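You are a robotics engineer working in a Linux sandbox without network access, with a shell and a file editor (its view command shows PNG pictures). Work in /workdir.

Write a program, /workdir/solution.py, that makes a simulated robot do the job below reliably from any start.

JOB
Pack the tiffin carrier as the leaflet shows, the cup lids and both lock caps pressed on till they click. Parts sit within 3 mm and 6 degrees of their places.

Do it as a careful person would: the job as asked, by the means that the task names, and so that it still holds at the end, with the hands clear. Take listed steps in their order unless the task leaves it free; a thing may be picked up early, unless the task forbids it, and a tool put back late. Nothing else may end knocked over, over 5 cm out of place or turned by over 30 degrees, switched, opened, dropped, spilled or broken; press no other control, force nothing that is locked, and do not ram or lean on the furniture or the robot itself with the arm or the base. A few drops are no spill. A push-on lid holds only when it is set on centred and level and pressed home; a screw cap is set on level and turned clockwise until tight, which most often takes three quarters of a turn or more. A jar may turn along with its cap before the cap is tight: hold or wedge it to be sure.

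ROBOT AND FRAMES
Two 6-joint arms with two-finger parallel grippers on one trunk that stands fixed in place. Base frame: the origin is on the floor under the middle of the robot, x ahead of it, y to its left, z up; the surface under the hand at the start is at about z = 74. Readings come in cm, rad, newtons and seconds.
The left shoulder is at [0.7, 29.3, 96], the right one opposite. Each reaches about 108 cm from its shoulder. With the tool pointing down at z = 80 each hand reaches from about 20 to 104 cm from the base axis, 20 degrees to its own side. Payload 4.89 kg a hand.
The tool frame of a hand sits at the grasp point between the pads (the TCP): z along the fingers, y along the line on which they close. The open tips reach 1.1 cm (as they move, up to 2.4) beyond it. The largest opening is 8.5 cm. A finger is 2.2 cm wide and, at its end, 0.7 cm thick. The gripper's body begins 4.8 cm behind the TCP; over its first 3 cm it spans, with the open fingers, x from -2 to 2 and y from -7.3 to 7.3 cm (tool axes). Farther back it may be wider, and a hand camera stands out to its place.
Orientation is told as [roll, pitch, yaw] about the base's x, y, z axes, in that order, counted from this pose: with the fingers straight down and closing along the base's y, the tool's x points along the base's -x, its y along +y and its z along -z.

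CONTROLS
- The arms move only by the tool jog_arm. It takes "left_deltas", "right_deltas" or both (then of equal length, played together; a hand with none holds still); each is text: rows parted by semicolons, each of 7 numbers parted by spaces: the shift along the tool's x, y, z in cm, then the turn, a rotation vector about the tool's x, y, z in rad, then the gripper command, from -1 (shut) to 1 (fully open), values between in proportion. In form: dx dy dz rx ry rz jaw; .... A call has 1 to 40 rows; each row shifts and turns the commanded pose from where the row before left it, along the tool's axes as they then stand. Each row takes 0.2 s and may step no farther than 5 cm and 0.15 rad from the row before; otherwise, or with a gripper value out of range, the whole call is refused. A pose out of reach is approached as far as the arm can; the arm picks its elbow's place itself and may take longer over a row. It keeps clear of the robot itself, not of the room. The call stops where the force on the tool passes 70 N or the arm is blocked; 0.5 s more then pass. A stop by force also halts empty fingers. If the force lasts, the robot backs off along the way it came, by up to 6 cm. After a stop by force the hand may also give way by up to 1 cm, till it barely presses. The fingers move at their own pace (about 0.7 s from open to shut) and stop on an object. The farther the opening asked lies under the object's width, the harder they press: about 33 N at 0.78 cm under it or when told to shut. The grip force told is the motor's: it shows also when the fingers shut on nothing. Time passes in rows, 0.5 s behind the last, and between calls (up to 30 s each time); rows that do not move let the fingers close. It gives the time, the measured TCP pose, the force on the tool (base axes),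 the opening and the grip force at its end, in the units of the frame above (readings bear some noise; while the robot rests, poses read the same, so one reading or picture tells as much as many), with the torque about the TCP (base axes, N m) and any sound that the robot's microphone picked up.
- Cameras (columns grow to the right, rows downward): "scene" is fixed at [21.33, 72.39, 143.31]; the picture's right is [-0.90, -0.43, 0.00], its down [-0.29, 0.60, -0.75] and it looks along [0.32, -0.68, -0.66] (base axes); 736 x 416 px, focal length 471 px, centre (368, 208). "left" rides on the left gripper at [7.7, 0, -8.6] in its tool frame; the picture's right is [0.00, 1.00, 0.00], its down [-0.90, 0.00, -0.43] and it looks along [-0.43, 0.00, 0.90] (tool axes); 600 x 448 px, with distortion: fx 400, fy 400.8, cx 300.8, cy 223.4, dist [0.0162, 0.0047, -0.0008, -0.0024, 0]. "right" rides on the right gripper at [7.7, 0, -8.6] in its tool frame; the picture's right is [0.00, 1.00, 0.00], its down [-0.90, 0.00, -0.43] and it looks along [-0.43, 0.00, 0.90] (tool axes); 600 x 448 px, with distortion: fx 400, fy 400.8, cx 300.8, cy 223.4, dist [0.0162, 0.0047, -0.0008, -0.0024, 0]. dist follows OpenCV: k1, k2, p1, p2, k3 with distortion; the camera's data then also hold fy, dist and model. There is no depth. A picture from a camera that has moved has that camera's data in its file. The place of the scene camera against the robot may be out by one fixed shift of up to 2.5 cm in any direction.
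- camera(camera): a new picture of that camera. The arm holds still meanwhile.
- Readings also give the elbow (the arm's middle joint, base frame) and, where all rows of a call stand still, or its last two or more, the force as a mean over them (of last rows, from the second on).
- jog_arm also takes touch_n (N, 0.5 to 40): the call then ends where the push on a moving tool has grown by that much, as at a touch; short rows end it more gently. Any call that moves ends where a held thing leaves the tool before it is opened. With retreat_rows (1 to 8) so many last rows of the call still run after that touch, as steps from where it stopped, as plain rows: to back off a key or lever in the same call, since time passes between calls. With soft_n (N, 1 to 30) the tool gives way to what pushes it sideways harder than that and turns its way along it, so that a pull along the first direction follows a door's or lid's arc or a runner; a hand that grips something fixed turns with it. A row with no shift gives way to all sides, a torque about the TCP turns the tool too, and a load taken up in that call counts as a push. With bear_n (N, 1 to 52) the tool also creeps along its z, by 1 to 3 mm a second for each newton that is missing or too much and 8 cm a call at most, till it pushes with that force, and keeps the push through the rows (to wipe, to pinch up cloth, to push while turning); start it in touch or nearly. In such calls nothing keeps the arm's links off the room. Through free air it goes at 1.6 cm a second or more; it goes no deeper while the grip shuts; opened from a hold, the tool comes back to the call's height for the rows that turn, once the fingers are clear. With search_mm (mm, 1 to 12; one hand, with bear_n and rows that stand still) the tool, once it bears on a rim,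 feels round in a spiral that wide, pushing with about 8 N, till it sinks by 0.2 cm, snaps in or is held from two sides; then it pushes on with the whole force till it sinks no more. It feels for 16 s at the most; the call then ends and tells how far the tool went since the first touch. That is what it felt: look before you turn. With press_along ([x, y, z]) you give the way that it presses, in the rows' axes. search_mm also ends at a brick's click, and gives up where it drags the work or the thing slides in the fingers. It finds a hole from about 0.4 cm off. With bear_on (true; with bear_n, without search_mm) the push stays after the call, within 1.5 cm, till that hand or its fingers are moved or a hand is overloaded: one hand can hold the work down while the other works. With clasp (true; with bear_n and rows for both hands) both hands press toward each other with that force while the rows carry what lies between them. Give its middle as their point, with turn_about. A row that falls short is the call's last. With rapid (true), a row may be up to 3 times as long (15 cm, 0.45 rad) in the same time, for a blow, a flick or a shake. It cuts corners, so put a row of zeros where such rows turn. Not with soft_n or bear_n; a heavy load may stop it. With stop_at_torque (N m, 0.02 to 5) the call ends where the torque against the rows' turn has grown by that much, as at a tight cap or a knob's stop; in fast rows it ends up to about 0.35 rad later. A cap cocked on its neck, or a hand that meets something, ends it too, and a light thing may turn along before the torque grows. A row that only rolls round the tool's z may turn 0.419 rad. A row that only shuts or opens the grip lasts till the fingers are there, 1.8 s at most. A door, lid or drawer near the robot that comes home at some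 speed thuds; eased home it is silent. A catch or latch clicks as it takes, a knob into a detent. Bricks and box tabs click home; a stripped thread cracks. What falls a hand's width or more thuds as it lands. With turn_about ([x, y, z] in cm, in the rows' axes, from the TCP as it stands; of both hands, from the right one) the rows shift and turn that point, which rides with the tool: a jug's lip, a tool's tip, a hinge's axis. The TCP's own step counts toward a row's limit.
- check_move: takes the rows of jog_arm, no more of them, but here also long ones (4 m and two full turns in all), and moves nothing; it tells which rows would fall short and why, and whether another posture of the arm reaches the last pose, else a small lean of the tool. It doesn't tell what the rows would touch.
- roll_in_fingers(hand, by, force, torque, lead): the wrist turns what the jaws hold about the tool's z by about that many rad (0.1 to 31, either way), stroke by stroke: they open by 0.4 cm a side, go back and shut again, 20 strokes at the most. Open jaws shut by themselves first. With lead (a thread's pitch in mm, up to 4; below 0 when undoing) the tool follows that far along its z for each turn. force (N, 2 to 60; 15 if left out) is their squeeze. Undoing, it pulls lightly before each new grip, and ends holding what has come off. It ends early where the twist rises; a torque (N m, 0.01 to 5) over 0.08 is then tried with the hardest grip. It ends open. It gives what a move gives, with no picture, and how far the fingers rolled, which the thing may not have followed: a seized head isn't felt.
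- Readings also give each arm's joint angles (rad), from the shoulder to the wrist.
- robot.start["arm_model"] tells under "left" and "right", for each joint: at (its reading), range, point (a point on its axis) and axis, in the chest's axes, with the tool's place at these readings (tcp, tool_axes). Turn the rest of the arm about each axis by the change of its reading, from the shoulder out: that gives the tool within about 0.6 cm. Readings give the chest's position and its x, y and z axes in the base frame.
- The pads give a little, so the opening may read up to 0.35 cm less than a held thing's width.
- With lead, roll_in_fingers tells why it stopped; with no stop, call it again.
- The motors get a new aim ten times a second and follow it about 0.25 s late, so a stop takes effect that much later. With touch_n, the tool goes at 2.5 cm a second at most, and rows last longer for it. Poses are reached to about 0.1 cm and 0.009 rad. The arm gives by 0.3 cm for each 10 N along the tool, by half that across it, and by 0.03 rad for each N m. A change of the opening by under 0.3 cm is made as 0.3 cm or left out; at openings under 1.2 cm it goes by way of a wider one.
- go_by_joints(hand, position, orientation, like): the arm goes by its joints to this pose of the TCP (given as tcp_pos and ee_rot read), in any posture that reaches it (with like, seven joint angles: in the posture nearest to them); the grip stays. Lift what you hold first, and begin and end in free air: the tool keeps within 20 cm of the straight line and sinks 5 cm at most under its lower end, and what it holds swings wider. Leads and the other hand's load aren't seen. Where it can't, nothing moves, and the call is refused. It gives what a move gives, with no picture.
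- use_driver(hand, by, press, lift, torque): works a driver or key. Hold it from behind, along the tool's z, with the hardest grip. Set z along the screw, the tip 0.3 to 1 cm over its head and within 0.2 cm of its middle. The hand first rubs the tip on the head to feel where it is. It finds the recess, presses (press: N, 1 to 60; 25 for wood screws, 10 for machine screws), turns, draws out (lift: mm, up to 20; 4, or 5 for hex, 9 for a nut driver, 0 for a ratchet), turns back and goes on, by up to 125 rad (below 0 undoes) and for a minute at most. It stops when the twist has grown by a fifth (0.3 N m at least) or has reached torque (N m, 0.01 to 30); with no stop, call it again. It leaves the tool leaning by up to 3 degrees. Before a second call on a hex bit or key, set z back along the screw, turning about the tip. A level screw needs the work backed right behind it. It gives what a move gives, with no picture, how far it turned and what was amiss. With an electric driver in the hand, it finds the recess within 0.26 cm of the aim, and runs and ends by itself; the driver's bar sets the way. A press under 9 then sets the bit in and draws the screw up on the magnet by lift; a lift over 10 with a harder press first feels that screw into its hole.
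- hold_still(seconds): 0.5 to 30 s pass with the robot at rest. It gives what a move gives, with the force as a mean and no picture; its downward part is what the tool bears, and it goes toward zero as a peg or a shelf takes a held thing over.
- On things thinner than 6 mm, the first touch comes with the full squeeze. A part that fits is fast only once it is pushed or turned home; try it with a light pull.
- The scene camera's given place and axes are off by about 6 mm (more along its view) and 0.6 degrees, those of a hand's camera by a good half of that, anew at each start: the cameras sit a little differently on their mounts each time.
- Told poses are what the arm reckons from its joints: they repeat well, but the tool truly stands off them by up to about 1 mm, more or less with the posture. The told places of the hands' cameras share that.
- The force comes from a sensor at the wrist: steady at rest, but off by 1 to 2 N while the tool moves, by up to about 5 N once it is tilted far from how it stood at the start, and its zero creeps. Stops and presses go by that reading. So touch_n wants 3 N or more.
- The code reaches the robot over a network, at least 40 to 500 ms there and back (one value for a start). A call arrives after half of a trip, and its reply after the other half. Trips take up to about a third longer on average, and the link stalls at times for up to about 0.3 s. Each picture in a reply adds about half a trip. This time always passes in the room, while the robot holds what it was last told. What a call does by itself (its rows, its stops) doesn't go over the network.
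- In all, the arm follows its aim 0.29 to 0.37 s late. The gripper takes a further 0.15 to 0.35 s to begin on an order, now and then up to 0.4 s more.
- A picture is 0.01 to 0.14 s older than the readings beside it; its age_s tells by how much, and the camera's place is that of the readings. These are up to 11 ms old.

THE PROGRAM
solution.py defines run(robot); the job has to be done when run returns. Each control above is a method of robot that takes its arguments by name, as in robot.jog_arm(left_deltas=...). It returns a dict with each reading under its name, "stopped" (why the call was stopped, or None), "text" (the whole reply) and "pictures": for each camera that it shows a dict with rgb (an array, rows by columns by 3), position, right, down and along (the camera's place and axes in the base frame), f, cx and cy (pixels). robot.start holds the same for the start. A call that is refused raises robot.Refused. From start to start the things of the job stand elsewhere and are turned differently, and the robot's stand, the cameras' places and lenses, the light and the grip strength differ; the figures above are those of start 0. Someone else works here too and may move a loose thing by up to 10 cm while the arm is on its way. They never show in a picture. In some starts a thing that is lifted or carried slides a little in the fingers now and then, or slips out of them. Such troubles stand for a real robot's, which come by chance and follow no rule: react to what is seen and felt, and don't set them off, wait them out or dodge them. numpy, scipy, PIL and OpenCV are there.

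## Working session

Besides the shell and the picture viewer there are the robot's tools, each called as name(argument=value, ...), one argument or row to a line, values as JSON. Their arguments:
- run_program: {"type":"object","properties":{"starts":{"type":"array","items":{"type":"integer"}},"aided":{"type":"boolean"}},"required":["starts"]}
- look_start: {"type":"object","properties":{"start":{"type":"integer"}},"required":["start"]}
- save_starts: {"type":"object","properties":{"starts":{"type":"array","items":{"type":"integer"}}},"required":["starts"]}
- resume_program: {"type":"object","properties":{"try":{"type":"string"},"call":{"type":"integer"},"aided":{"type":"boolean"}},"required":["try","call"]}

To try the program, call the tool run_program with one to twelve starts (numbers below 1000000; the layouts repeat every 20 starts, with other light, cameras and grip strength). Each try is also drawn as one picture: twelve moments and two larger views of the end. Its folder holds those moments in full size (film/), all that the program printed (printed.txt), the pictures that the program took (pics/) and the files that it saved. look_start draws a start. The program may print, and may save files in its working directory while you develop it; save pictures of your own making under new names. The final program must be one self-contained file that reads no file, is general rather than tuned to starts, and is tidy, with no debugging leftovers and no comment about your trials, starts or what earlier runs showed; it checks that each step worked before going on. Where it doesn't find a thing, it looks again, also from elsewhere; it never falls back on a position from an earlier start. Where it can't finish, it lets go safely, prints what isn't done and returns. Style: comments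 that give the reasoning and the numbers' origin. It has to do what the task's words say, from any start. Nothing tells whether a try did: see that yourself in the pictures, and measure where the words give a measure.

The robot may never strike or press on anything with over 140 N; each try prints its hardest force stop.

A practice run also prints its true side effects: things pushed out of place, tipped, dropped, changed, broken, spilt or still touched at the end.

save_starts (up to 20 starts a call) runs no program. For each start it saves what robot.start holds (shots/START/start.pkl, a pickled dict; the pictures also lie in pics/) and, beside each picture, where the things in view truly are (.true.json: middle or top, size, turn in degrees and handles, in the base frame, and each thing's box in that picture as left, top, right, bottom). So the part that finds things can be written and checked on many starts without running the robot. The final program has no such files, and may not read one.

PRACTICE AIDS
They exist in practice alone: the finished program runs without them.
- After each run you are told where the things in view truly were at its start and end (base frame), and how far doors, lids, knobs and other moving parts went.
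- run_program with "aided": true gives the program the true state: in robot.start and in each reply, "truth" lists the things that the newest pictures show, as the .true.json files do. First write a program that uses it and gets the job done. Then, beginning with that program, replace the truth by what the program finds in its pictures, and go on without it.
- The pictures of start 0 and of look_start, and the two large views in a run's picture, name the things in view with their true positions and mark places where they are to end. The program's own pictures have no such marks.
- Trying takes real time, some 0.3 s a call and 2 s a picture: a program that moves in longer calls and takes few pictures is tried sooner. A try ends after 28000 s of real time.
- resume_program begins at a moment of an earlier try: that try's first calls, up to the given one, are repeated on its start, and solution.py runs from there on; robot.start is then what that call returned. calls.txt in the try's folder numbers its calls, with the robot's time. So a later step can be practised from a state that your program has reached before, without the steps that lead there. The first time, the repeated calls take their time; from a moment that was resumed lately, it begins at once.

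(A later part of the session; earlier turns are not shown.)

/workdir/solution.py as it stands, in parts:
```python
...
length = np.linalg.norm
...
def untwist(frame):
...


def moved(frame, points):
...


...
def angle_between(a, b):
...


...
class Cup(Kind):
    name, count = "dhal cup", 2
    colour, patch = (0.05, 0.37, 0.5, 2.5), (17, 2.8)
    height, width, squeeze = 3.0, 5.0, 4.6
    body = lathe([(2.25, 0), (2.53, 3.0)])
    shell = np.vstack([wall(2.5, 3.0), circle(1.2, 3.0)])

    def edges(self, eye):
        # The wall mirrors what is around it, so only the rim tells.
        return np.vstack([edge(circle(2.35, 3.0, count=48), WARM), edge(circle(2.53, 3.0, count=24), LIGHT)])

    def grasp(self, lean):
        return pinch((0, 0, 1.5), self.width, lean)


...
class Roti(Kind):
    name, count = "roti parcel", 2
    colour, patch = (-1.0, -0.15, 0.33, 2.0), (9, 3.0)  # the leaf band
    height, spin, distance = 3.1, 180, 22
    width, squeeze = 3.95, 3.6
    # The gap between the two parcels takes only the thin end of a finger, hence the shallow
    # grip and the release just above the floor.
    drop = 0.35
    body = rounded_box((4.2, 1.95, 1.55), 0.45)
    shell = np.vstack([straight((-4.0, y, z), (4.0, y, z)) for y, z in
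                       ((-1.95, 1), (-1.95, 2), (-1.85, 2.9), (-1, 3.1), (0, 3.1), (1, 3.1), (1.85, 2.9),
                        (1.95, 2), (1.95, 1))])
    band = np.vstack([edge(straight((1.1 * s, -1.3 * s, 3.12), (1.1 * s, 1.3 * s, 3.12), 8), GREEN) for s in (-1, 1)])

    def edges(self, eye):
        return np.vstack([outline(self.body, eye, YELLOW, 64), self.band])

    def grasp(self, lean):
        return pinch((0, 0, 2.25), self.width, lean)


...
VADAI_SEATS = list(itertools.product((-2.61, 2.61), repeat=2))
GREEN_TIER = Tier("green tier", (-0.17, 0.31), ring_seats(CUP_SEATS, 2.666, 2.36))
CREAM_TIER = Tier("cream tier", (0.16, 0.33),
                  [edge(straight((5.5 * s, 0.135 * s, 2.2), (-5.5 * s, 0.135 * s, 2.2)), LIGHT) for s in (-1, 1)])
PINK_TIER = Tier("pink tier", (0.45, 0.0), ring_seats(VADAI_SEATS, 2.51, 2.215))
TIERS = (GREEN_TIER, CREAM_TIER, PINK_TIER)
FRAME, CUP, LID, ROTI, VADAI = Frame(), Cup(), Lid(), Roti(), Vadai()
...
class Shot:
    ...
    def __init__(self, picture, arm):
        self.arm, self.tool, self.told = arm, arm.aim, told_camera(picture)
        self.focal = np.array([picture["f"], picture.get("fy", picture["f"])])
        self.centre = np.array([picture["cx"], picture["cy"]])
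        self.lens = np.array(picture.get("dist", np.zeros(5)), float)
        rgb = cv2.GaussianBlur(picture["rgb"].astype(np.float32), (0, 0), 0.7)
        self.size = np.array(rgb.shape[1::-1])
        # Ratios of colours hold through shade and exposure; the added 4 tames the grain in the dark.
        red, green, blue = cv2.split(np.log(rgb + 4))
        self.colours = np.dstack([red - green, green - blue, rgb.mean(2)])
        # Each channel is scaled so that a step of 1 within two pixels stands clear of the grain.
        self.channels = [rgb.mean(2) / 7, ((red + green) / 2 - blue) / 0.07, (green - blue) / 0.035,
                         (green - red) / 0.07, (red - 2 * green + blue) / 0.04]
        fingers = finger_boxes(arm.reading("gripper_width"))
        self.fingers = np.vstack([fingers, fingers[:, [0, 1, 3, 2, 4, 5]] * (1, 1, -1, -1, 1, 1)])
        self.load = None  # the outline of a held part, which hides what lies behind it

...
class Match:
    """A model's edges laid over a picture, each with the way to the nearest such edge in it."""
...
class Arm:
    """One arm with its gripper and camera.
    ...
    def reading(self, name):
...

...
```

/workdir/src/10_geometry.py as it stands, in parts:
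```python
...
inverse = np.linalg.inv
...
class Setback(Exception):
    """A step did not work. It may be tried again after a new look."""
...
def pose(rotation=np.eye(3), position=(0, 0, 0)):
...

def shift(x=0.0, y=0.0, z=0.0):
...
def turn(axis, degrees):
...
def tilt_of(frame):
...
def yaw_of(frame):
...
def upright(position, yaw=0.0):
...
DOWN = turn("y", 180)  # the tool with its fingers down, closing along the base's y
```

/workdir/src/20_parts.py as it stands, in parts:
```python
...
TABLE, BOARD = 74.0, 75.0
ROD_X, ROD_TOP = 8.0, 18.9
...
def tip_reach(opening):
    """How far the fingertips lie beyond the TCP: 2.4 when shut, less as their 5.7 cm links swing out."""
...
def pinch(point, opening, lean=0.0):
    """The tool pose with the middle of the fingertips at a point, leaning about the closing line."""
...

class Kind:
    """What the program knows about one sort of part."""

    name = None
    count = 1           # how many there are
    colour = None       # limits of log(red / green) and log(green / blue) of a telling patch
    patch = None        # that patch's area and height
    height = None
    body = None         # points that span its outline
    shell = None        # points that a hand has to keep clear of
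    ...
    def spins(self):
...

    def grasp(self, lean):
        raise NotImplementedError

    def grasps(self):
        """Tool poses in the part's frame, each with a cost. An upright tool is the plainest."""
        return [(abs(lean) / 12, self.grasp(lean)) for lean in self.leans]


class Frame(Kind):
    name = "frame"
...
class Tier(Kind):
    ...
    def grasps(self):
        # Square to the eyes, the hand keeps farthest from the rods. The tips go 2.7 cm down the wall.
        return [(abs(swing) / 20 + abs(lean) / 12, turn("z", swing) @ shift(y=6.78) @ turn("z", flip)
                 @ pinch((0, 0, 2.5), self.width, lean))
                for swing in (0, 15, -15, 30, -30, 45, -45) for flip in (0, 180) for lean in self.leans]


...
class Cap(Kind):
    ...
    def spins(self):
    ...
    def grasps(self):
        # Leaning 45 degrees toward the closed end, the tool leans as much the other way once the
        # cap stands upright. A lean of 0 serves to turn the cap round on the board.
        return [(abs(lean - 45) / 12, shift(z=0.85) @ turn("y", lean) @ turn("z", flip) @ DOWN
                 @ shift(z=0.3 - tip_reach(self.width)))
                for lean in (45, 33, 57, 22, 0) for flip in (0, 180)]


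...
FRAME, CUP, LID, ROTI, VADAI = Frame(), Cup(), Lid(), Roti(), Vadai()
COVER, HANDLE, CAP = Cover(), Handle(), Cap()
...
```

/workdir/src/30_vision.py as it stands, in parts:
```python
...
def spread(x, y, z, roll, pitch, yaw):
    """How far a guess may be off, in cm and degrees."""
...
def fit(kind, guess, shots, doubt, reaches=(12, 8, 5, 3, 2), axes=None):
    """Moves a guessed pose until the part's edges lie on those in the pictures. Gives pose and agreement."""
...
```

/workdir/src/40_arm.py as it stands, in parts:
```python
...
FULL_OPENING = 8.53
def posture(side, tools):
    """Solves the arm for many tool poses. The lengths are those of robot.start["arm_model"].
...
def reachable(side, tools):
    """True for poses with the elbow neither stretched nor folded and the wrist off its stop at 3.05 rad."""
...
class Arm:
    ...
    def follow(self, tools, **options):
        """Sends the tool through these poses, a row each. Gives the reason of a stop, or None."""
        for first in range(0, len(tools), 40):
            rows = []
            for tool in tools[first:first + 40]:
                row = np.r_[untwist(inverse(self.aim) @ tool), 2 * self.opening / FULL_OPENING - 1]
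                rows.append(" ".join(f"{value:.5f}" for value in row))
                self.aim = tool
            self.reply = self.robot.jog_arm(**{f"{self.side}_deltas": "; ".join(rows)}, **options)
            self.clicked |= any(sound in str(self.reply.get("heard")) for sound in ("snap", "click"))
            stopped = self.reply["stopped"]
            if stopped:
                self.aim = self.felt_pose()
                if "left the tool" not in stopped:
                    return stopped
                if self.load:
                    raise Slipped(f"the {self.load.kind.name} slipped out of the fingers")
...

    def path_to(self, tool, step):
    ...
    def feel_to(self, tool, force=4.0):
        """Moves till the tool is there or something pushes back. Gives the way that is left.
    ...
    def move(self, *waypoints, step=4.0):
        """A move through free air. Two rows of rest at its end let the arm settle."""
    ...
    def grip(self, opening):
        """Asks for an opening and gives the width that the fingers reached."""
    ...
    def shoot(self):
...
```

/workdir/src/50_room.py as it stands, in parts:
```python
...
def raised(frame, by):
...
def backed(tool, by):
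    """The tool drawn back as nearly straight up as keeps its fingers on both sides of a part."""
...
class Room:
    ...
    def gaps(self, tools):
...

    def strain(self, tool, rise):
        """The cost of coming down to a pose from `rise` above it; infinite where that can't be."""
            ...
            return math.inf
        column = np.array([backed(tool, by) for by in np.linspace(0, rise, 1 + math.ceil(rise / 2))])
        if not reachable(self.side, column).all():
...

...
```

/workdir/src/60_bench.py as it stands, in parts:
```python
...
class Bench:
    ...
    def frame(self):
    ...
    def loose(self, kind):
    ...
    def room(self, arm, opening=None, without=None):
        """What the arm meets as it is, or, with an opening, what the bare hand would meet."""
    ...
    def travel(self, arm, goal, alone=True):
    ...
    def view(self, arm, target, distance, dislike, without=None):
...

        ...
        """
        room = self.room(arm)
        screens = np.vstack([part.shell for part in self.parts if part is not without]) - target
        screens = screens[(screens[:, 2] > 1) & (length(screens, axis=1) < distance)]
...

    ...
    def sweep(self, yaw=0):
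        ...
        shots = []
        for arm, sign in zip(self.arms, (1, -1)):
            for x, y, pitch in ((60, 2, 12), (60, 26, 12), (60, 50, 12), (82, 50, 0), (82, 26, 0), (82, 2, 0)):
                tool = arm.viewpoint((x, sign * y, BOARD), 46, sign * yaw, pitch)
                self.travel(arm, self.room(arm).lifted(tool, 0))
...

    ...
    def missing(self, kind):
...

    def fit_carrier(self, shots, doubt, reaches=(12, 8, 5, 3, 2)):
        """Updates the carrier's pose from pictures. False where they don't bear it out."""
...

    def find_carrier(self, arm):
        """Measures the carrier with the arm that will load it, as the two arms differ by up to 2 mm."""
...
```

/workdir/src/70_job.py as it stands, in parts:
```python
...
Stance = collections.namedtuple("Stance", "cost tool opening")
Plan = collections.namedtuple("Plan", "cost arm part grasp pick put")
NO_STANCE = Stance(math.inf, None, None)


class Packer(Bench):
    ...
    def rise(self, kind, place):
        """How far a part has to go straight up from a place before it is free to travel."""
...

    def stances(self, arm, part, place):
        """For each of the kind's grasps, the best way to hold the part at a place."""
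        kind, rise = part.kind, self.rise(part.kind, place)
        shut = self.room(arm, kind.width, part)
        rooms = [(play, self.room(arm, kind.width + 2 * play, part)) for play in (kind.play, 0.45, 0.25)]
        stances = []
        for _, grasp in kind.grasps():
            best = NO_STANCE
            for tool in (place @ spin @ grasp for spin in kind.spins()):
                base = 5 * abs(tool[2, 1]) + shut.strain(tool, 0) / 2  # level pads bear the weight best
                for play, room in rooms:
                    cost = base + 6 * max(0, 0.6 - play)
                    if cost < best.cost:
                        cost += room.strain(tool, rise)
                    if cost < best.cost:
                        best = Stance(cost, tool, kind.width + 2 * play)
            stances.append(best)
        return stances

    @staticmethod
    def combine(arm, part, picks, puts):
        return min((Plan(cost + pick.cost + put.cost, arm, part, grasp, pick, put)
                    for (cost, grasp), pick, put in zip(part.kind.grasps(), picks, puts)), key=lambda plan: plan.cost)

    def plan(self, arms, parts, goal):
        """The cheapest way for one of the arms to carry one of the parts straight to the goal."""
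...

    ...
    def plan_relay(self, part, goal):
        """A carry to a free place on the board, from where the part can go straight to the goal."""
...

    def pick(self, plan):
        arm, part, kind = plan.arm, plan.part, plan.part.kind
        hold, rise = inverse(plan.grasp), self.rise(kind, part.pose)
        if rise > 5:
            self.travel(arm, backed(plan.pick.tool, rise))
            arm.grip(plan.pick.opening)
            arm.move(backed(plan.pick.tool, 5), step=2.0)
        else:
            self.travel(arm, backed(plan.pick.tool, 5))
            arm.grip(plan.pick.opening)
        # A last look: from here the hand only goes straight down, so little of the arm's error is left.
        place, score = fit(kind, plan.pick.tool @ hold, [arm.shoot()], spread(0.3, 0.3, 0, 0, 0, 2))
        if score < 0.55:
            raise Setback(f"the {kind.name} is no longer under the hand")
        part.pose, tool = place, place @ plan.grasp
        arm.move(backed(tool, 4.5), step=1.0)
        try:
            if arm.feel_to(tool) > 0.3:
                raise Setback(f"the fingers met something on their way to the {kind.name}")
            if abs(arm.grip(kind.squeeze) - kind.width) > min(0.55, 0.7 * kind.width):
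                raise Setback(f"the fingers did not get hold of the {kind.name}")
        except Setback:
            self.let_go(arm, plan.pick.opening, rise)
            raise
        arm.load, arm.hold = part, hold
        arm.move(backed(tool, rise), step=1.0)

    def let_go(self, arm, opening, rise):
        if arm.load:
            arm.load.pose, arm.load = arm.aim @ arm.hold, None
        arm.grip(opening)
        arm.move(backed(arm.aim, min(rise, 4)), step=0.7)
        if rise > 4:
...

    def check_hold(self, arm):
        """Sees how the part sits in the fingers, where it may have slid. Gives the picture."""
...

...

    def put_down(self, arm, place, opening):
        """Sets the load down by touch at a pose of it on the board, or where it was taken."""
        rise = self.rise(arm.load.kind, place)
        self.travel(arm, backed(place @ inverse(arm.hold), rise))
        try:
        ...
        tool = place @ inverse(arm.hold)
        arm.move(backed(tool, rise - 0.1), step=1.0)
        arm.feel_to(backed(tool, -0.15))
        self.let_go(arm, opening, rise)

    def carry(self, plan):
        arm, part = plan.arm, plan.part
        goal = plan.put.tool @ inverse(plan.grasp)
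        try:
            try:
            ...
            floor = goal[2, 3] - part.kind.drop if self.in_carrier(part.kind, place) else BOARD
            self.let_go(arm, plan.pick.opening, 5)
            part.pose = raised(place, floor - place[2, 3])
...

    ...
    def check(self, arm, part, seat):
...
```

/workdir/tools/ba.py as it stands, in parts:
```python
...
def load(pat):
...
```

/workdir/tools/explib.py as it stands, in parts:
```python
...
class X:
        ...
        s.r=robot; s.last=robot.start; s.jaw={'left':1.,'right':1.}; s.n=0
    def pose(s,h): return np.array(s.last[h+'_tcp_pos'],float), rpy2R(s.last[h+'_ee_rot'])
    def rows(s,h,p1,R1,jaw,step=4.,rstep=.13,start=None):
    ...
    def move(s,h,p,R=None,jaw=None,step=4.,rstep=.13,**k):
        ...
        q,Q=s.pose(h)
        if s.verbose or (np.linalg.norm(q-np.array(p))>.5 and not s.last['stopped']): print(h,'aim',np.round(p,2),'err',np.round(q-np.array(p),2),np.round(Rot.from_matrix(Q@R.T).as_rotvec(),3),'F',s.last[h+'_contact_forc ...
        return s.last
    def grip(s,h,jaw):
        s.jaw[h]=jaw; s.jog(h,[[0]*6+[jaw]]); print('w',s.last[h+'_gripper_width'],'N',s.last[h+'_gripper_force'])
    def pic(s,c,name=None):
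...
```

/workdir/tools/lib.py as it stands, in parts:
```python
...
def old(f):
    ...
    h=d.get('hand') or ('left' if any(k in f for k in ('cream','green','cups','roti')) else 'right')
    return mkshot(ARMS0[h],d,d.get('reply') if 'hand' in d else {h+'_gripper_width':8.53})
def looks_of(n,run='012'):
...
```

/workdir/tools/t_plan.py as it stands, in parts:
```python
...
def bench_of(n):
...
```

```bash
    def attempt(self, kind, seat):
        """One try at filling a seat. False where it only brought the part within reach."""
        self.search(kind)
        # A part that lies amiss in the carrier is in the way of any other.
        parts = [part for part in self.loose(kind) if self.in_carrier(kind, part.pose)] or self.loose(kind)
        plan = self.plan(self.arms, parts, self.goal(kind, seat))
        if plan.cost > 14:
            plan = self.plan_relay(plan.part, self.goal(kind, seat))
            arm, part, spot = plan.arm, plan.part, plan.put.tool @ inverse(plan.grasp)
            self.find(arm, part)
            plan = self.combine(arm, part, self.stances(arm, part, part.pose), self.stances(arm, part, spot))
            if plan.cost < math.inf:
                self.carry(plan)
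            return False
        arm, part = plan.arm, plan.part
        if self.carrier_seen_by is not arm:
            self.find_carrier(arm)
        if not self.check(arm, part, seat):
            plan = self.plan([arm], [part], self.goal(kind, seat))
            if plan.cost > 14:
                return False
            self.carry(plan)
            if not self.check(arm, part, seat):
                raise Setback(f"the {kind.name} does not sit right")
        if kind in (LID, CAP):
            self.press(arm, part)
        part.seat = seat if kind.threaded else inverse(self.frame.pose) @ part.pose
        self.packed.append(part)
        if kind.threaded and kind is not CAP:
            self.set_carrier(shift(*(part.pose[:2, 3] - self.frame.pose[:2, 3])) @ self.frame.pose)
        return True

    def fill(self, kind, seat):
        for _ in range(8):
            try:
                if self.attempt(kind, seat):
                    return
            except Setback as trouble:
                print(f"Trying again: {trouble}.")
        raise Setback(f"the {kind.name} could not be packed")

    def stand_clear(self):
        for arm in self.arms:
            try:
                self.park(arm)
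            except Setback as trouble:
                print(f"Not parked: {trouble}.")


def run(robot):
    packer = Packer(robot)
    to_do = [(kind, seat) for kind, seats in STEPS for seat in seats]
    try:
        packer.survey()
        while to_do:
            packer.fill(*to_do[0])
            to_do.pop(0)
        print("The tiffin carrier is packed.")
    except (Setback, robot.Refused) as trouble:
        print(f"Giving up: {trouble}. Not packed: {', '.join(kind.name for kind, _ in to_do)}.")
    packer.stand_clear()
EOF
sed -i 's/^import itertools/import collections\nimport itertools/' src/10_geometry.py
cat > tools/t_plan.py <<'EOF'
exec(open('/workdir/tools/lib.py').read())
import json
def bench_of(n):
    f=f'/workdir/out/map_{n}.pkl';b=Packer(FakeRobot(n));K={k.name:k for k in KINDS}
    if not os.path.exists(f):
        arms,shots=survey_of(n);b.map_out(shots,(*TIERS, FRAME, COVER, LID, CUP, ROTI, VADAI, HANDLE, CAP))
        pickle.dump((b.board.pose,b.leaflet[0].pose,[(p.kind.name,p.pose) for p in b.parts]),open(f,'wb'))
    bp,lp,ps=pickle.load(open(f,'rb'));b.board.pose=bp;b.leaflet=[Part(Leaflet(),lp)];b.parts=[]
    for k,P in ps:
        k=K[k]
        if tilt_of(P)<8 or k is CAP: P=k.levelled(P);P[2,3]=75 if (abs(moved(inverse(bp),P[:3,3])[:2])<(17,44)).all() else 74
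        b.parts.append(Part(k,P))
    b.packed=b.loose(FRAME);b.frame.seat=np.eye(4);return b
if __name__=='__main__':
  for n in [int(a) for a in sys.argv[1:]]:
    b=bench_of(n);t0=time.time();o=[]
    for kind,seats in STEPS:
        for seat in seats:
            if not b.loose(kind): o.append(TN[kind.name]+':none');continue
            goal=b.goal(kind,seat) if kind is not LID else b.frame.pose@seat
            p=b.plan(b.arms,b.loose(kind),goal);s=''
            if p.cost>14:
                try:
                    r=b.plan_relay(p.part,goal);p.part.pose=r.put.tool@inverse(r.grasp);s=f'RELAY({p.cost:.0f};{r.arm.side[0]}{r.cost:.1f})';p=b.plan(b.arms,[p.part],goal)
                except Setback: s='FAIL'
            b.carrier_seen_by=p.arm;p.part.pose=goal;p.part.seat=seat
            if kind in(LID,CAP):
                top=p.part.middle+(0,0,.8 if kind is LID else 1.05);st=[b.press_stance(a,p.part,top,2. if kind is LID else 0) for a in b.arms];s+=f'[{st[0].cost:.1f},{st[1].cost:.1f}]'
            b.packed.append(p.part);o.append(f'{TN[kind.name]}:{p.arm.side[0]}{p.cost:.1f}{s}')
    print(n,b.frame.pose[:2,3],round(yaw_of(b.frame.pose)),' '.join(o),f'{time.time()-t0:.0f}s',flush=True)
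EOF
(timeout 560 python tools/t_plan.py 1 2 3 > out/p1.txt 2>&1 &) ; timeout 560 python tools/t_plan.py 4 5 8; cat out/p1.txt
```

```text
4 [77.24 -6.08] 170 green:l0.5 dhal:l3.2 dhal:l4.5 lid:l3.7[0.6,0.1] lid:linfFAIL[1.9,0.0] cream:l0.3 roti:l4.1 roti:r5.0 pink:r0.2 vadai:r3.9 vadai:r4.3 vadai:r7.9 vadai:r3.9RELAY(inf;r5.8) cover:r0.1 handle:linfFAIL cap:r8.8[8.1,3.1] cap:r4.8[0.0,0.0] 39s
5 [70.13  3.99] 91 green:l1.0 dhal:l2.4 dhal:l6.1 lid:l3.1[0.0,0.0] lid:l3.1[0.0,0.0] cream:l0.5 roti:l3.8 roti:l7.2 pink:r0.8 vadai:r4.0 vadai:r3.9 vadai:r3.9 vadai:r4.2 cover:r0.0 handle:r2.2 cap:r5.5[0.0,0.0] cap:linfFAIL[0.0,0.9] 34s
8 [79.93 -9.45] 90 green:l1.5 dhal:l5.9 dhal:l4.2 lid:r4.3[8.7,0.1] lid:l7.6[1.8,0.0] cream:l1.6 roti:r3.6 roti:r5.4 pink:r0.7 vadai:r4.2 vadai:r4.0 vadai:r4.1 vadai:r6.2 cover:r0.0 handle:r1.5 cap:r4.2[6.9,0.0] cap:r6.0[1.8,1.1] 13s
1 [69.36 -4.26] 90 green:l0.8 dhal:l2.4 dhal:l2.4 lid:l3.4[0.0,0.0] lid:r9.7[0.0,0.0] cream:r1.9 roti:r3.6 roti:r5.3 pink:r0.5 vadai:r4.2 vadai:r3.9 vadai:r4.0 vadai:r4.7 cover:r0.1 handle:r3.3 cap:r5.3[0.8,0.0] cap:l3.8[0.0,0.0] 19s
2 [82.37 -7.45] -7 green:l1.7 dhal:l7.9 dhal:r6.2 lid:r5.5[inf,0.0] lid:l9.2[3.5,1.1] cream:l1.2 roti:r3.1 roti:r5.9 pink:r0.1 vadai:r5.0 vadai:r4.4 vadai:r4.2 vadai:r3.9 cover:r0.4 handle:linfFAIL cap:l5.6[0.9,0.0] cap:r10.7RELAY(inf;r7.9)[inf,4.4] 27s
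3 [ 82.52 -12.27] -10 green:l2.2 dhal:r5.0 dhal:r2.8RELAY(inf;l0.1) lid:r3.4[inf,0.0] lid:r5.8[6.8,0.3] cream:r1.3 roti:r3.3 roti:r5.2 pink:r0.1 vadai:r4.1 vadai:r4.2 vadai:r4.2 vadai:r4.0 cover:r0.1 handle:r0.9 cap:r4.8[3.0,0.0] cap:r9.7[inf,3.5] 16s
```

```bash
cd /workdir; cat > tools/t_plan2.py <<'EOF'
__name__='x';exec(open('/workdir/tools/t_plan.py').read())
def why(b,arm,part,place):
    k=part.kind;rise=b.rise(k,place);room=b.room(arm,k.width+.5,part);out=[]
    for c,g in k.grasps():
        best=(-9,None)
        for sp in k.spins():
            tool=place@sp@g
            if tool[2,2]>-.35: continue
            col=np.array([backed(tool,by) for by in np.linspace(0,rise,8)]);span,roll,_,_=posture(arm.side,col)
            gp=room.gaps(col).min();ok=reachable(arm.side,col).all()
            if gp-5*(not ok)>best[0]: best=(gp-5*(not ok),f'gap {gp:.2f} span {span.max():.0f} roll {roll[0]:.1f}')
        out.append(best[1])
    print('   ',arm.side,out[:10])
for n,kind,idx in ((4,LID,1),(4,HANDLE,0),(2,HANDLE,0),(5,CAP,1)):
    b=bench_of(n)
    for k,seats in STEPS:
        if k is kind: break
        for seat in seats: p=b.loose(k)[0];p.pose=b.frame.pose@seat;p.seat=seat;b.packed.append(p)
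    for part in b.loose(kind):
        print(n,kind.name,part.middle,round(yaw_of(part.pose)),round(tilt_of(part.pose)))
        for a in b.arms: why(b,a,part,part.pose)
    print('  goal')
    for a in b.arms: why(b,a,part,raised(b.frame.pose@seats[idx],kind.drop))
EOF
python tools/t_plan2.py
```

```text
4 cup lid [68.86 27.9  75.8 ] 2 0
    left ['gap 0.47 span 54 roll -0.1', 'gap 0.40 span 60 roll -0.0', 'gap 0.40 span 49 roll -0.1', 'gap 0.34 span 66 roll -0.0', 'gap 0.34 span 44 roll -0.1']
    right ['gap 0.47 span 84 roll 0.7', 'gap 0.40 span 80 roll -2.5', 'gap 0.40 span 80 roll 0.7', 'gap 0.34 span 79 roll -2.2', 'gap 0.34 span 77 roll 0.7']
4 cup lid [58.73 34.37 74.8 ] 1 0
    left ['gap -0.53 span 43 roll 0.1', 'gap -0.15 span 37 roll -2.8', 'gap -0.15 span 37 roll 0.4', 'gap -0.15 span 32 roll -2.7', 'gap 0.06 span 32 roll 0.1']
    right ['gap -0.53 span 82 roll 0.8', 'gap -0.15 span 81 roll -2.0', 'gap -0.15 span 81 roll 1.1', 'gap 0.06 span 77 roll -2.3', 'gap 0.06 span 77 roll 0.9']
  goal
    left ['gap 0.32 span 80 roll 1.3', 'gap 0.09 span 78 roll -1.8', 'gap 0.09 span 78 roll 1.3', 'gap 0.09 span 75 roll -1.8', 'gap 0.09 span 75 roll 1.4']
    right ['gap 0.32 span 71 roll 2.0', 'gap 0.17 span 68 roll 2.0', 'gap 0.17 span 68 roll -1.2', 'gap 0.09 span 78 roll -1.0', 'gap 0.09 span 78 roll 2.2']
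4 handle [64.46 -4.49 78.85] 90 0
    left ['gap -2.36 span 65 roll -2.1', 'gap -1.55 span 62 roll -2.0', 'gap -1.55 span 62 roll 1.1', 'gap -0.94 span 59 roll -2.0', 'gap -0.94 span 59 roll 1.2']
    right ['gap -2.36 span 60 roll -1.2', 'gap -1.55 span 63 roll -1.1', 'gap -1.55 span 63 roll 2.0', 'gap -0.94 span 66 roll -1.0', 'gap -0.94 span 66 roll 2.1']
  goal
    left ['gap 2.25 span 81 roll 2.9', 'gap 1.93 span 76 roll 2.9', 'gap 1.93 span 76 roll -0.3', 'gap 1.47 span 71 roll 2.9', 'gap 1.47 span 71 roll -0.3']
    right ['gap 2.25 span 76 roll -2.7', 'gap 1.93 span 71 roll -2.6', 'gap 1.93 span 71 roll 0.5', 'gap 1.47 span 66 roll -2.6', 'gap 1.47 span 66 roll 0.5']
2 handle [69.39 -9.18 78.85] 90 0
    left ['gap -1.52 span 72 roll -2.1', 'gap -1.28 span 76 roll 1.0', 'gap -1.28 span 76 roll -2.2', 'gap -0.91 span 79 roll 0.9', 'gap -0.91 span 79 roll -2.2']
    right ['gap -1.52 span 62 roll -1.3', 'gap -1.28 span 60 roll 1.8', 'gap -1.28 span 60 roll -1.4', 'gap -0.91 span 58 roll 1.7', 'gap -0.91 span 58 roll -1.4']
  goal
    left ['gap 2.25 span 86 roll -0.3', 'gap 1.93 span 91 roll -0.3', 'gap 1.93 span 91 roll 2.9', 'gap 1.45 span 76 roll 2.8', 'gap 1.45 span 76 roll -0.3']
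    right ['gap 2.25 span 79 roll 0.4', 'gap 1.92 span 74 roll -2.7', 'gap 1.92 span 74 roll 0.4', 'gap 1.45 span 70 roll -2.7', 'gap 1.45 span 70 roll 0.4']
5 lock cap [ 57.11 -39.54  75.85] 99 0
    left ['gap -0.13 span 71 roll -2.6', 'gap -0.13 span 71 roll 0.5', 'gap 0.01 span 73 roll -2.6', 'gap 0.01 span 73 roll 0.5', 'gap -0.23 span 70 roll -2.7', 'gap -2.80 span 70 roll 0.4', 'gap 0.17 span 77 roll -2.6', 'gap 0.17 span 77 roll 0.6', 'gap -0.58 span 80 roll -2.7', 'gap -0.58 span 80 roll 0.5']
    right ['gap -0.13 span 41 roll -1.6', 'gap -0.13 span 41 roll 1.6', 'gap 0.01 span 40 roll -1.7', 'gap 0.01 span 40 roll 1.5', 'gap -0.23 span 42 roll -1.5', 'gap -2.80 span 42 roll 1.7', 'gap 0.17 span 40 roll -1.8', 'gap 0.17 span 40 roll 1.4', 'gap 0.57 span 41 roll -1.9', 'gap 0.57 span 41 roll 1.2']
5 lock cap [50.02 -5.69 74.85] 109 0
    left ['gap -0.81 span 38 roll -2.4', 'gap -0.81 span 38 roll 0.7', 'gap -0.68 span 40 roll -2.4', 'gap -0.68 span 40 roll 0.7', 'gap -1.23 span 39 roll -2.5', 'gap -2.80 span 39 roll 0.6', 'gap -0.52 span 43 roll -2.5', 'gap -0.52 span 43 roll 0.7', 'gap -0.14 span 51 roll -2.6', 'gap -0.14 span 51 roll 0.5']
    right ['gap -0.81 span 51 roll -0.9', 'gap -0.81 span 51 roll 2.2', 'gap -0.68 span 47 roll -1.1', 'gap -0.68 span 47 roll 2.0', 'gap -0.91 span 55 roll -0.7', 'gap -2.80 span 59 roll 2.3', 'gap -0.52 span 44 roll -1.2', 'gap -0.52 span 44 roll 1.9', 'gap -0.14 span 39 roll -1.4', 'gap -0.14 span 39 roll 1.7']
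  goal
    left ['gap 0.54 span 52 roll 1.2', 'gap 0.54 span 63 roll -1.2', 'gap 0.46 span 56 roll 1.7', 'gap 0.46 span 56 roll -1.4', 'gap 0.70 span 60 roll 1.5', 'gap 0.70 span 60 roll -1.6', 'gap 0.39 span 64 roll 2.3', 'gap 0.39 span 48 roll -2.0', None, None]
    right ['gap 0.32 span 76 roll 1.5', 'gap 0.32 span 76 roll -1.6', 'gap 0.37 span 75 roll 1.6', 'gap 0.37 span 75 roll -1.6', 'gap 0.50 span 81 roll 1.8', 'gap 0.50 span 81 roll -1.4', 'gap 0.36 span 75 roll 1.6', 'gap 0.36 span 75 roll -1.5', None, None]
```

```bash
cd /workdir; ls runs/012_start0/pics | head -8; cat runs/012_start0/pics/003_left.json 2>/dev/null | head -c 600; python - <<'EOF'
def rep(a,b):
    global s
    assert a in s,a
    s=s.replace(a,b)
p='/workdir/src/20_parts.py';s=open(p).read()
rep('''class Kind:
''','''Grasp = collections.namedtuple("Grasp", "cost tool width")  # the tool's pose is in the part's frame


class Kind:
''')
rep('''        """Tool poses in the part's frame, each with a cost. An upright tool is the plainest."""
        return [(abs(lean) / 12, self.grasp(lean)) for lean in self.leans]''','''        """The ways to hold it. An upright tool is the plainest; a lean gains reach or room."""
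        return [Grasp(abs(lean) / 12, self.grasp(lean), self.width) for lean in self.leans]''')
rep('''        return [(abs(swing) / 20 + abs(lean) / 12, turn("z", swing) @ shift(y=6.78) @ turn("z", flip)
                 @ pinch((0, 0, 2.5), self.width, lean))''','''        return [Grasp(abs(swing) / 20 + abs(lean) / 12, turn("z", swing) @ shift(y=6.78) @ turn("z", flip)
                      @ pinch((0, 0, 2.5), self.width, lean), self.width)''')
rep('''    def grasp(self, lean):
        return pinch((0, 0, 2.25), self.width, lean)
''','''    def grasps(self):
        return [Grasp(abs(lean) / 12 + abs(x), pinch((x, 0, 2.25), self.width, lean), self.width)
                for x in (0, 2, -2) for lean in self.leans]
''')
rep('''    def grasp(self, lean):
        return shift(z=6.83) @ pinch((0, 0, 0), self.width, lean) @ shift(z=1.3)
''','''    def grasps(self):
        # The frame may stand so near that the hand has to roll round the bar, away from a rod.
        return [Grasp(abs(lean) / 12 + abs(roll) / 12 + abs(x), shift(x, 0, 6.83) @ turn("x", roll)
                      @ pinch((0, 0, 0), self.width, lean) @ shift(z=1.3), self.width)
                for x in (0, 2, -2) for roll in (0, 15, -15, 30, -30) for lean in self.leans]
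''')
rep('''        # cap stands upright. A lean of 0 serves to turn the cap round on the board.
        return [(abs(lean - 45) / 12, shift(z=0.85) @ turn("y", lean) @ turn("z", flip) @ DOWN
                 @ shift(z=0.3 - tip_reach(self.width)))
                for lean in (45, 33, 57, 22, 0) for flip in (0, 180)]''','''        # cap stands upright. The upright grasps, by its sides or its ends, serve to move it first.
        ways = [(lean, yaw, self.width) for lean in (45, 33, 57, 22, 0) for yaw in (0, 180)]
        return [Grasp(abs(lean - 45) / 12, shift(z=0.85) @ turn("y", lean) @ turn("z", yaw) @ DOWN
                      @ shift(z=0.3 - tip_reach(width)), width) for lean, yaw, width in ways + [(0, 90, 2.1), (0, 270, 2.1)]]''')
open(p,'w').write(s)

p='/workdir/src/50_room.py';s=open(p).read()
rep("def strain(self, tool, rise):","def strain(self, tool, rise, way=raised):")
rep("[backed(tool, by) for by in","[way(tool, by) for by in")
open(p,'w').write(s)

p='/workdir/src/60_bench.py';s=open(p).read()
rep('''        room = self.room(arm)
        screens''','''        arm.opening = FULL_OPENING  # the fingers leave the picture's middle on the way
        room = self.room(arm)
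        screens''')
rep('''        for arm, sign in zip(self.arms, (1, -1)):
''','''        for arm, sign in zip(self.arms, (1, -1)):
            arm.opening = FULL_OPENING
''')
open(p,'w').write(s)

p='/workdir/src/40_arm.py';s=open(p).read()
rep('''            self.reply = self.robot.jog_arm(**{f"{self.side}_deltas": "; ".join(rows)}, **options)
''','''            try:
                self.reply = self.robot.jog_arm(**{f"{self.side}_deltas": "; ".join(rows)}, **options)
            except self.robot.Refused as refusal:
                self.shoot()  # tells where the tool has stayed
                raise Setback(f"a move was refused: {refusal}") from refusal
''')
open(p,'w').write(s)

p='/workdir/src/70_job.py';s=open(p).read()
a=s.index("    def stances(");b=s.index("    def plan(self")
s=s[:a]+'''    def stances(self, arm, part, place):
        """For each of the kind's grasps, the best way to hold the part at a place."""
        kind, rise = part.kind, self.rise(part.kind, place)
        room = functools.lru_cache(None)(lambda opening: self.room(arm, opening, part))
        stances = []
        for grasp in kind.grasps():
            best = NO_STANCE
            for tool in (place @ spin @ grasp.tool for spin in kind.spins()):
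                # Shut, the hand goes straight up or down; level pads bear the weight best.
                shut = room(grasp.width).strain(tool, rise) / 2 + 5 * abs(tool[2, 1])
                for play in (kind.play, 0.45, 0.25):
                    cost, opening = shut + 6 * max(0, 0.6 - play), grasp.width + 2 * play
                    if cost < best.cost:
                        cost += room(opening).strain(tool, rise, backed)
                    if cost < best.cost:
                        best = Stance(cost, tool, opening)
            stances.append(best)
        return stances

    @staticmethod
    def combine(arm, part, picks, puts):
        return min((Plan(grasp.cost + pick.cost + put.cost, arm, part, grasp, pick, put)
                    for grasp, pick, put in zip(part.kind.grasps(), picks, puts)), key=lambda plan: plan.cost)

'''+s[b:]
a=s.index("    def pick(self");b=s.index("    def check_hold(")
s=s[:a]+'''    def pick(self, plan):
        arm, part, kind = plan.arm, plan.part, plan.part.kind
        hold, rise = inverse(plan.grasp.tool), self.rise(kind, part.pose)
        arm.grip(plan.pick.opening)
        self.travel(arm, backed(plan.pick.tool, rise))
        if rise > 5:
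            arm.move(backed(plan.pick.tool, 5), step=2.0)
        # A last look: from here the hand only goes straight down, so little of the arm's error is left.
        place, score = fit(kind, plan.pick.tool @ hold, [arm.shoot()], spread(0.3, 0.3, 0, 0, 0, 2))
        if score < 0.55:
            raise Setback(f"the {kind.name} is no longer under the hand")
        part.pose, tool = place, place @ plan.grasp.tool
        arm.move(backed(tool, 4.5), step=1.0)
        try:
            if arm.feel_to(tool) > 0.3:
                raise Setback(f"the fingers met something on their way to the {kind.name}")
            if abs(arm.grip(kind.squeeze) - plan.grasp.width) > min(0.55, 0.7 * kind.width):
                raise Setback(f"the fingers did not get hold of the {kind.name}")
        except Setback:
            self.let_go(arm, plan.pick.opening, rise)
            raise
        arm.load, arm.hold = part, hold
        arm.move(raised(tool, rise), step=1.0)

    def let_go(self, arm, opening, rise):
        if arm.load:
            arm.load.pose, arm.load = arm.aim @ arm.hold, None
        arm.grip(opening)
        arm.follow(arm.path_to(backed(arm.aim, 3), 0.6))
        arm.move(backed(arm.aim, rise - 3), step=2.0)

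'''+s[b:]
rep("plan.put.tool @ inverse(plan.grasp)\n        high","plan.put.tool @ inverse(plan.grasp.tool)\n        high")
rep("goal = plan.put.tool @ inverse(plan.grasp)\n","goal = plan.put.tool @ inverse(plan.grasp.tool)\n")
rep("self.travel(arm, backed(place @ inverse(arm.hold), rise))","self.travel(arm, raised(place @ inverse(arm.hold), rise))")
rep('''        arm.move(backed(tool, rise - 0.1), step=1.0)
        arm.feel_to(backed(tool, -0.15))''','''        arm.move(raised(tool, rise - 0.1), step=1.0)
        arm.feel_to(raised(tool, -0.15))''')
rep("self.let_go(arm, plan.pick.opening, 5)","self.let_go(arm, plan.grasp.width + 0.5, max(5, BOARD + ROD_TOP + 3 - arm.aim[2, 3]))")
a=s.index("        plan = self.plan(self.arms, parts, self.goal(kind, seat))");b=s.index("        if kind in (LID, CAP):\n            self.press")
s=s[:a]+'''        cost, arm, part, *_ = self.plan(self.arms, parts, self.goal(kind, seat))
        if cost > TOO_HARD:  # perhaps only by the rough pose, so the nearer arm takes a close look
            arm = self.arms[int(part.pose[1, 3] < 0)]
        elif self.carrier_seen_by is not arm:
            self.find_carrier(arm)
        if not self.check(arm, part, seat):
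            goal = self.goal(kind, seat)
            plan = self.plan([arm], [part], goal)
            if plan.cost > TOO_HARD or self.carrier_seen_by is not arm:
                if self.plan(self.arms, [part], goal).cost > TOO_HARD:
                    self.carry(self.plan_relay(part, goal))
                return False
            self.carry(plan)
            if not self.check(arm, part, seat):
                raise Setback(f"the {kind.name} does not sit right")
'''+s[b:]
rep("NO_STANCE = Stance(math.inf, None, None)\n","NO_STANCE = Stance(math.inf, None, None)\nTOO_HARD = 16  # a plan's cost; one with 2 mm of room at both ends and the arm stretched stays under it\n")
rep("except (Setback, robot.Refused) as trouble:","except Setback as trouble:")
open(p,'w').write(s)
EOF
sed -i 's/^import itertools/import functools\nimport itertools/' src/10_geometry.py
sed -i 's/inverse(r.grasp)/inverse(r.grasp.tool)/; s/p.cost>14/p.cost>TOO_HARD/' tools/t_plan.py
(timeout 560 python tools/t_plan.py 2 9 11 13 > out/p1.txt 2>&1 &) ; timeout 560 python tools/t_plan.py 4 16 17 19; sleep 20; cat out/p1.txt
```

```text
000_left.json
000_left.png
000_right.json
000_right.png
000_scene.json
000_scene.png
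003_left.json
003_left.png
{"position": [52.77, 1.99, 120.4], "right": [-0.0001, 1.0, 0.0006], "down": [0.9721, -0.0001, 0.2344], "along": [0.2344, 0.0007, -0.9721], "f": 400.0, "cx": 300.8, "cy": 223.4, "fy": 400.8, "dist": [0.0162, 0.0047, -0.0008, -0.0024, 0], "model": "radial", "age_s": 0.126}4 [77.24 -6.08] 170 green:l0.6 dhal:l3.5 dhal:l5.4 lid:l3.8[0.6,0.1] lid:linfFAIL[1.9,0.0] cream:l0.4 roti:r3.3 roti:r5.0 pink:r0.2 vadai:r3.9 vadai:r4.3 vadai:r7.9 vadai:r3.9RELAY(inf;r5.8) cover:r0.1 handle:r8.9 cap:r8.8[8.1,3.1] cap:r4.8[0.0,0.0] 60s
16 [85.    5.64] 89 green:l1.3 dhal:l5.4 dhal:l2.6 lid:l5.7[3.7,9.8] lid:linfFAIL[0.2,3.4] cream:l0.7 roti:l7.3 roti:l6.4 pink:r3.3 vadai:l4.4 vadai:l7.1 vadai:l5.9 vadai:linfFAIL cover:r2.1 handle:l4.0 cap:r5.0[4.2,3.1] cap:l5.1RELAY(inf;r4.1)[1.0,7.6] 60s
17 [80.8   9.95] 90 green:l1.1 dhal:l2.9 dhal:l2.3 lid:l3.2[0.4,9.3] lid:l3.1[0.0,3.0] cream:l0.7 roti:l4.1 roti:l5.6 pink:l3.5 vadai:l4.0 vadai:l4.2 vadai:l4.2 vadai:l4.0RELAY(inf;r0.1) cover:r2.1 handle:l1.7 cap:r5.4[1.4,3.0] cap:r8.6[0.0,7.3] 25s
19 [64.19 10.68] 90 green:l1.0 dhal:l2.3 dhal:r3.0 lid:l3.0[0.0,0.0] lid:l3.6[0.0,0.0] cream:l0.5 roti:l3.3 roti:l5.4 pink:l0.7 vadai:l4.0 vadai:l4.2 vadai:l4.2 vadai:l4.1 cover:l1.0 handle:l2.0 cap:l5.1[0.0,0.1] cap:l5.0RELAY(inf;r6.9)[0.0,1.1] 54s
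2 [82.37 -7.45] -7 green:l1.7 dhal:l8.6 dhal:r6.2 lid:r5.7[inf,0.0] lid:l9.9[3.5,1.1] cream:l1.2 roti:r3.1 roti:r6.3 pink:r0.1 vadai:r5.5 vadai:r4.5 vadai:r4.2 vadai:r3.9 cover:r0.6 handle:r7.4 cap:r5.4[0.9,0.0] cap:r10.9RELAY(inf;r4.4)[inf,4.4] 36s
9 [75.65 13.62] 179 green:l0.6 dhal:l2.8 dhal:l2.8 lid:l3.4[0.0,4.9] lid:l3.4[0.1,1.7] cream:l0.1 roti:l3.4 roti:l5.7 pink:l0.9 vadai:l4.2 vadai:l4.0 vadai:l4.8 vadai:linfFAIL cover:r1.0 handle:l1.5 cap:l9.5[0.4,8.3] cap:l5.6[0.0,0.6] 46s
11 [69.71 -4.61] 90 green:l0.9 dhal:l2.4 dhal:l2.4 lid:l2.8[0.0,0.0] lid:l3.1[0.0,0.0] cream:l0.8 roti:l3.2 roti:l5.1 pink:r0.5 vadai:r4.0 vadai:r3.9 vadai:r4.0 vadai:r4.2 cover:r0.1 handle:r4.1 cap:r5.3RELAY(inf;r4.0)[1.0,0.0] cap:linfFAIL[0.0,0.0] 68s
13 [79.09  5.47] 90 green:l0.8 dhal:l3.1 dhal:l2.4 lid:l3.4[0.5,3.8] lid:l3.1[0.0,0.4] cream:l0.7 roti:l4.2 roti:l6.3 pink:r0.8 vadai:l4.0 vadai:l4.6 vadai:l4.2 vadai:linfFAIL cover:r1.1 handle:l2.8 cap:l5.4[1.7,0.6] cap:l5.8[0.0,5.0] 49s
```

```bash
cd /workdir; cat > dev/trace.py <<'EOF'


# ---- dev tail
import pickle,time,traceback
np.set_printoptions(suppress=True,precision=2,linewidth=200)
REC=[];LOGF=open('log.txt','w');STATE=dict(n=0,t=0,truth=[])
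def log(*a): print(f"[{STATE['n']} {STATE['t']:.0f}s]",*a,file=LOGF,flush=True)
class Proxy:
    def __init__(s,r): s._r=r;s.start=r.start;s.Refused=r.Refused
    def __getattr__(s,name):
        f=getattr(s._r,name)
        def g(**k):
            STATE['n']+=1;r=f(**k);STATE['t']=r.get('t',STATE['t'])
            if name=='camera': STATE['truth']=r.get('truth') or [];STATE['cam']=STATE['n']
            side='left' if 'left_deltas' in k else 'right'
            if r.get('stopped') or r.get('heard') or 'bear_n' in k: log('   jog',{a:b for a,b in k.items() if a in('touch_n','bear_n')},str(r.get('stopped'))[:90],r.get('heard'),'tcp',r.get(side+'_tcp_pos'),'F',r.get(side+'_contact_force'),'w',r.get(side+'_gripper_width'))
            return r
        return g
TN={'frame':'frame','green tier':'green','cream tier':'cream','pink tier':'pink','dhal cup':'dhal','cup lid':'lid','roti parcel':'roti','vadai':'vadai','cover':'cover','handle':'handle','lock cap':'cap'}
def terr(kind,P):
    m=moved(P,kind.middle) if kind is not FRAME else moved(P,(0,0,9.45));c=[t for t in STATE['truth'] if TN[kind.name] in t['name']]
    if not c: return ''
    t=min(c,key=lambda t:length(m-t['centre']));return f"err{m-t['centre']} tilt {tilt_of(P):.0f}/{t['tilt']}"+(f" dyaw {(yaw_of(P)-t['yaw']+45)%90-45:.1f}" if kind.spin==180 else '')
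def vec(T): v=untwist(T);return f"{v[:3]}{np.round(np.degrees(v[3:]),1)}"
_shoot=Arm.shoot
def shoot(self):
    s=_shoot(self);b=STATE['b']
    REC.append(dict(n=STATE['cam'],side=self.side,told=s.told,mount=self.mount.copy(),correction=self.correction,width=self.reading('gripper_width'),load=self.load and self.load.kind.name,hold=self.hold,truth=STATE['truth'],
      parts=[(p.kind.name,p.pose,p.seat) for p in b.parts],packed=[b.parts.index(p) for p in b.packed],where=[f.name for f in traceback.extract_stack()][-6:-1]))
    return s
Arm.shoot=shoot
def wrap(cls,name,before=None,after=None):
    f=getattr(cls,name)
    def g(self,*a,**k):
        x=before(self,*a,**k) if before else None
        try: r=f(self,*a,**k)
        except Setback as e: log('  !',name,e);raise
        if after: after(self,r,x,*a,**k)
        return r
    setattr(cls,name,g)
_agree=agreement
def agreement(m,within=1.5): STATE['score']=_agree(m,within);STATE['share']=max(x.share_shown for x in m);return STATE['score']
wrap(Packer,'attempt',lambda s,k,seat: log('ATTEMPT',k.name,seat[:3,3]))
wrap(Packer,'carry',lambda s,p: log(' carry',p.arm.side,f'cost {p.cost:.1f} g{p.grasp.cost:.1f} pick {p.pick.cost:.1f}/{p.pick.opening:.2f} put {p.put.cost:.1f}/{p.put.opening:.2f} lean {angle_between(p.pick.tool[:3,2],(0,0,-1)):.0f},{angle_between(p.put.tool[:3,2],(0,0,-1)):.0f}','to',(p.put.tool@inverse(p.grasp.tool))[:3,3]))
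wrap(Packer,'pick',None,lambda s,r,x,p: log('  picked w',p.arm.reading('gripper_width'),'gf',p.arm.reading('gripper_force')))
wrap(Packer,'check_hold',lambda s,a:a.hold,lambda s,r,x,a: log('  hold',vec(pose(position=-(x@shift(*a.load.kind.middle))[:3,3])@a.hold@inverse(x)@pose(position=(x@shift(*a.load.kind.middle))[:3,3])),'sc %.2f'%_agree([Match(Shot0(r),a.load.kind,r.tool@a.hold,3)]),'was',terr(a.load.kind,r.tool@x),'now',terr(a.load.kind,r.tool@a.hold)))
def Shot0(s):
    import copy;c=copy.copy(s);c.load=None;return c
wrap(Packer,'fit_carrier',lambda s,*a:s.frame.pose,lambda s,r,x,*a: log('  carrier',r,'sc %.2f shown %.2f'%(STATE['score'],STATE['share']),'d',s.frame.pose[:3,3]-x[:3,3],'%.1f'%(yaw_of(s.frame.pose)-yaw_of(x)),terr(FRAME,s.frame.pose)))
wrap(Packer,'measure',None,lambda s,r,x,p,shots: log('  measure',p.kind.name,None if r is None else f'{moved(r,p.kind.middle)} sc {_agree([Match(q,p.kind,r,3) for q in shots]):.2f} tilt {tilt_of(r):.0f} '+terr(p.kind,r)))
wrap(Packer,'sits',None,lambda s,r,x,p,seat: log('  sits',r,moved(inverse(s.frame.pose),p.middle)-moved(seat,p.kind.middle)))
wrap(Arm,'feel_to',None,lambda s,r,x,*a: r and log('   left %.2f'%r))
wrap(Packer,'search',lambda s,k,*a: s.missing(k) and log(' search',k.name))
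for _n in('press','put_down','find_carrier','plan_relay'): wrap(Packer,_n,lambda s,*a,_n=_n: log(' ',_n))
_init=Packer.__init__
def init(self,robot): STATE['b']=self;_init(self,robot)
Packer.__init__=init
_run=run
def run(robot):
    t0=time.time()
    try: _run(Proxy(robot))
    finally:
        b=STATE['b'];pickle.dump(dict(rec=REC,board=b.board.pose,leaflet=[l.pose for l in b.leaflet]),open('rec.pkl','wb'));log('real',round(time.time()-t0))
EOF
cat > mk.sh <<'EOF'
#!/bin/sh
cd /workdir; cat src/*.py $1 > solution.py; python -c "compile(open('solution.py').read(),'s','exec')"; python -m pyflakes solution.py 2>/dev/null | head
EOF
chmod +x mk.sh; ./mk.sh dev/trace.py
```

```text
(no output)
```

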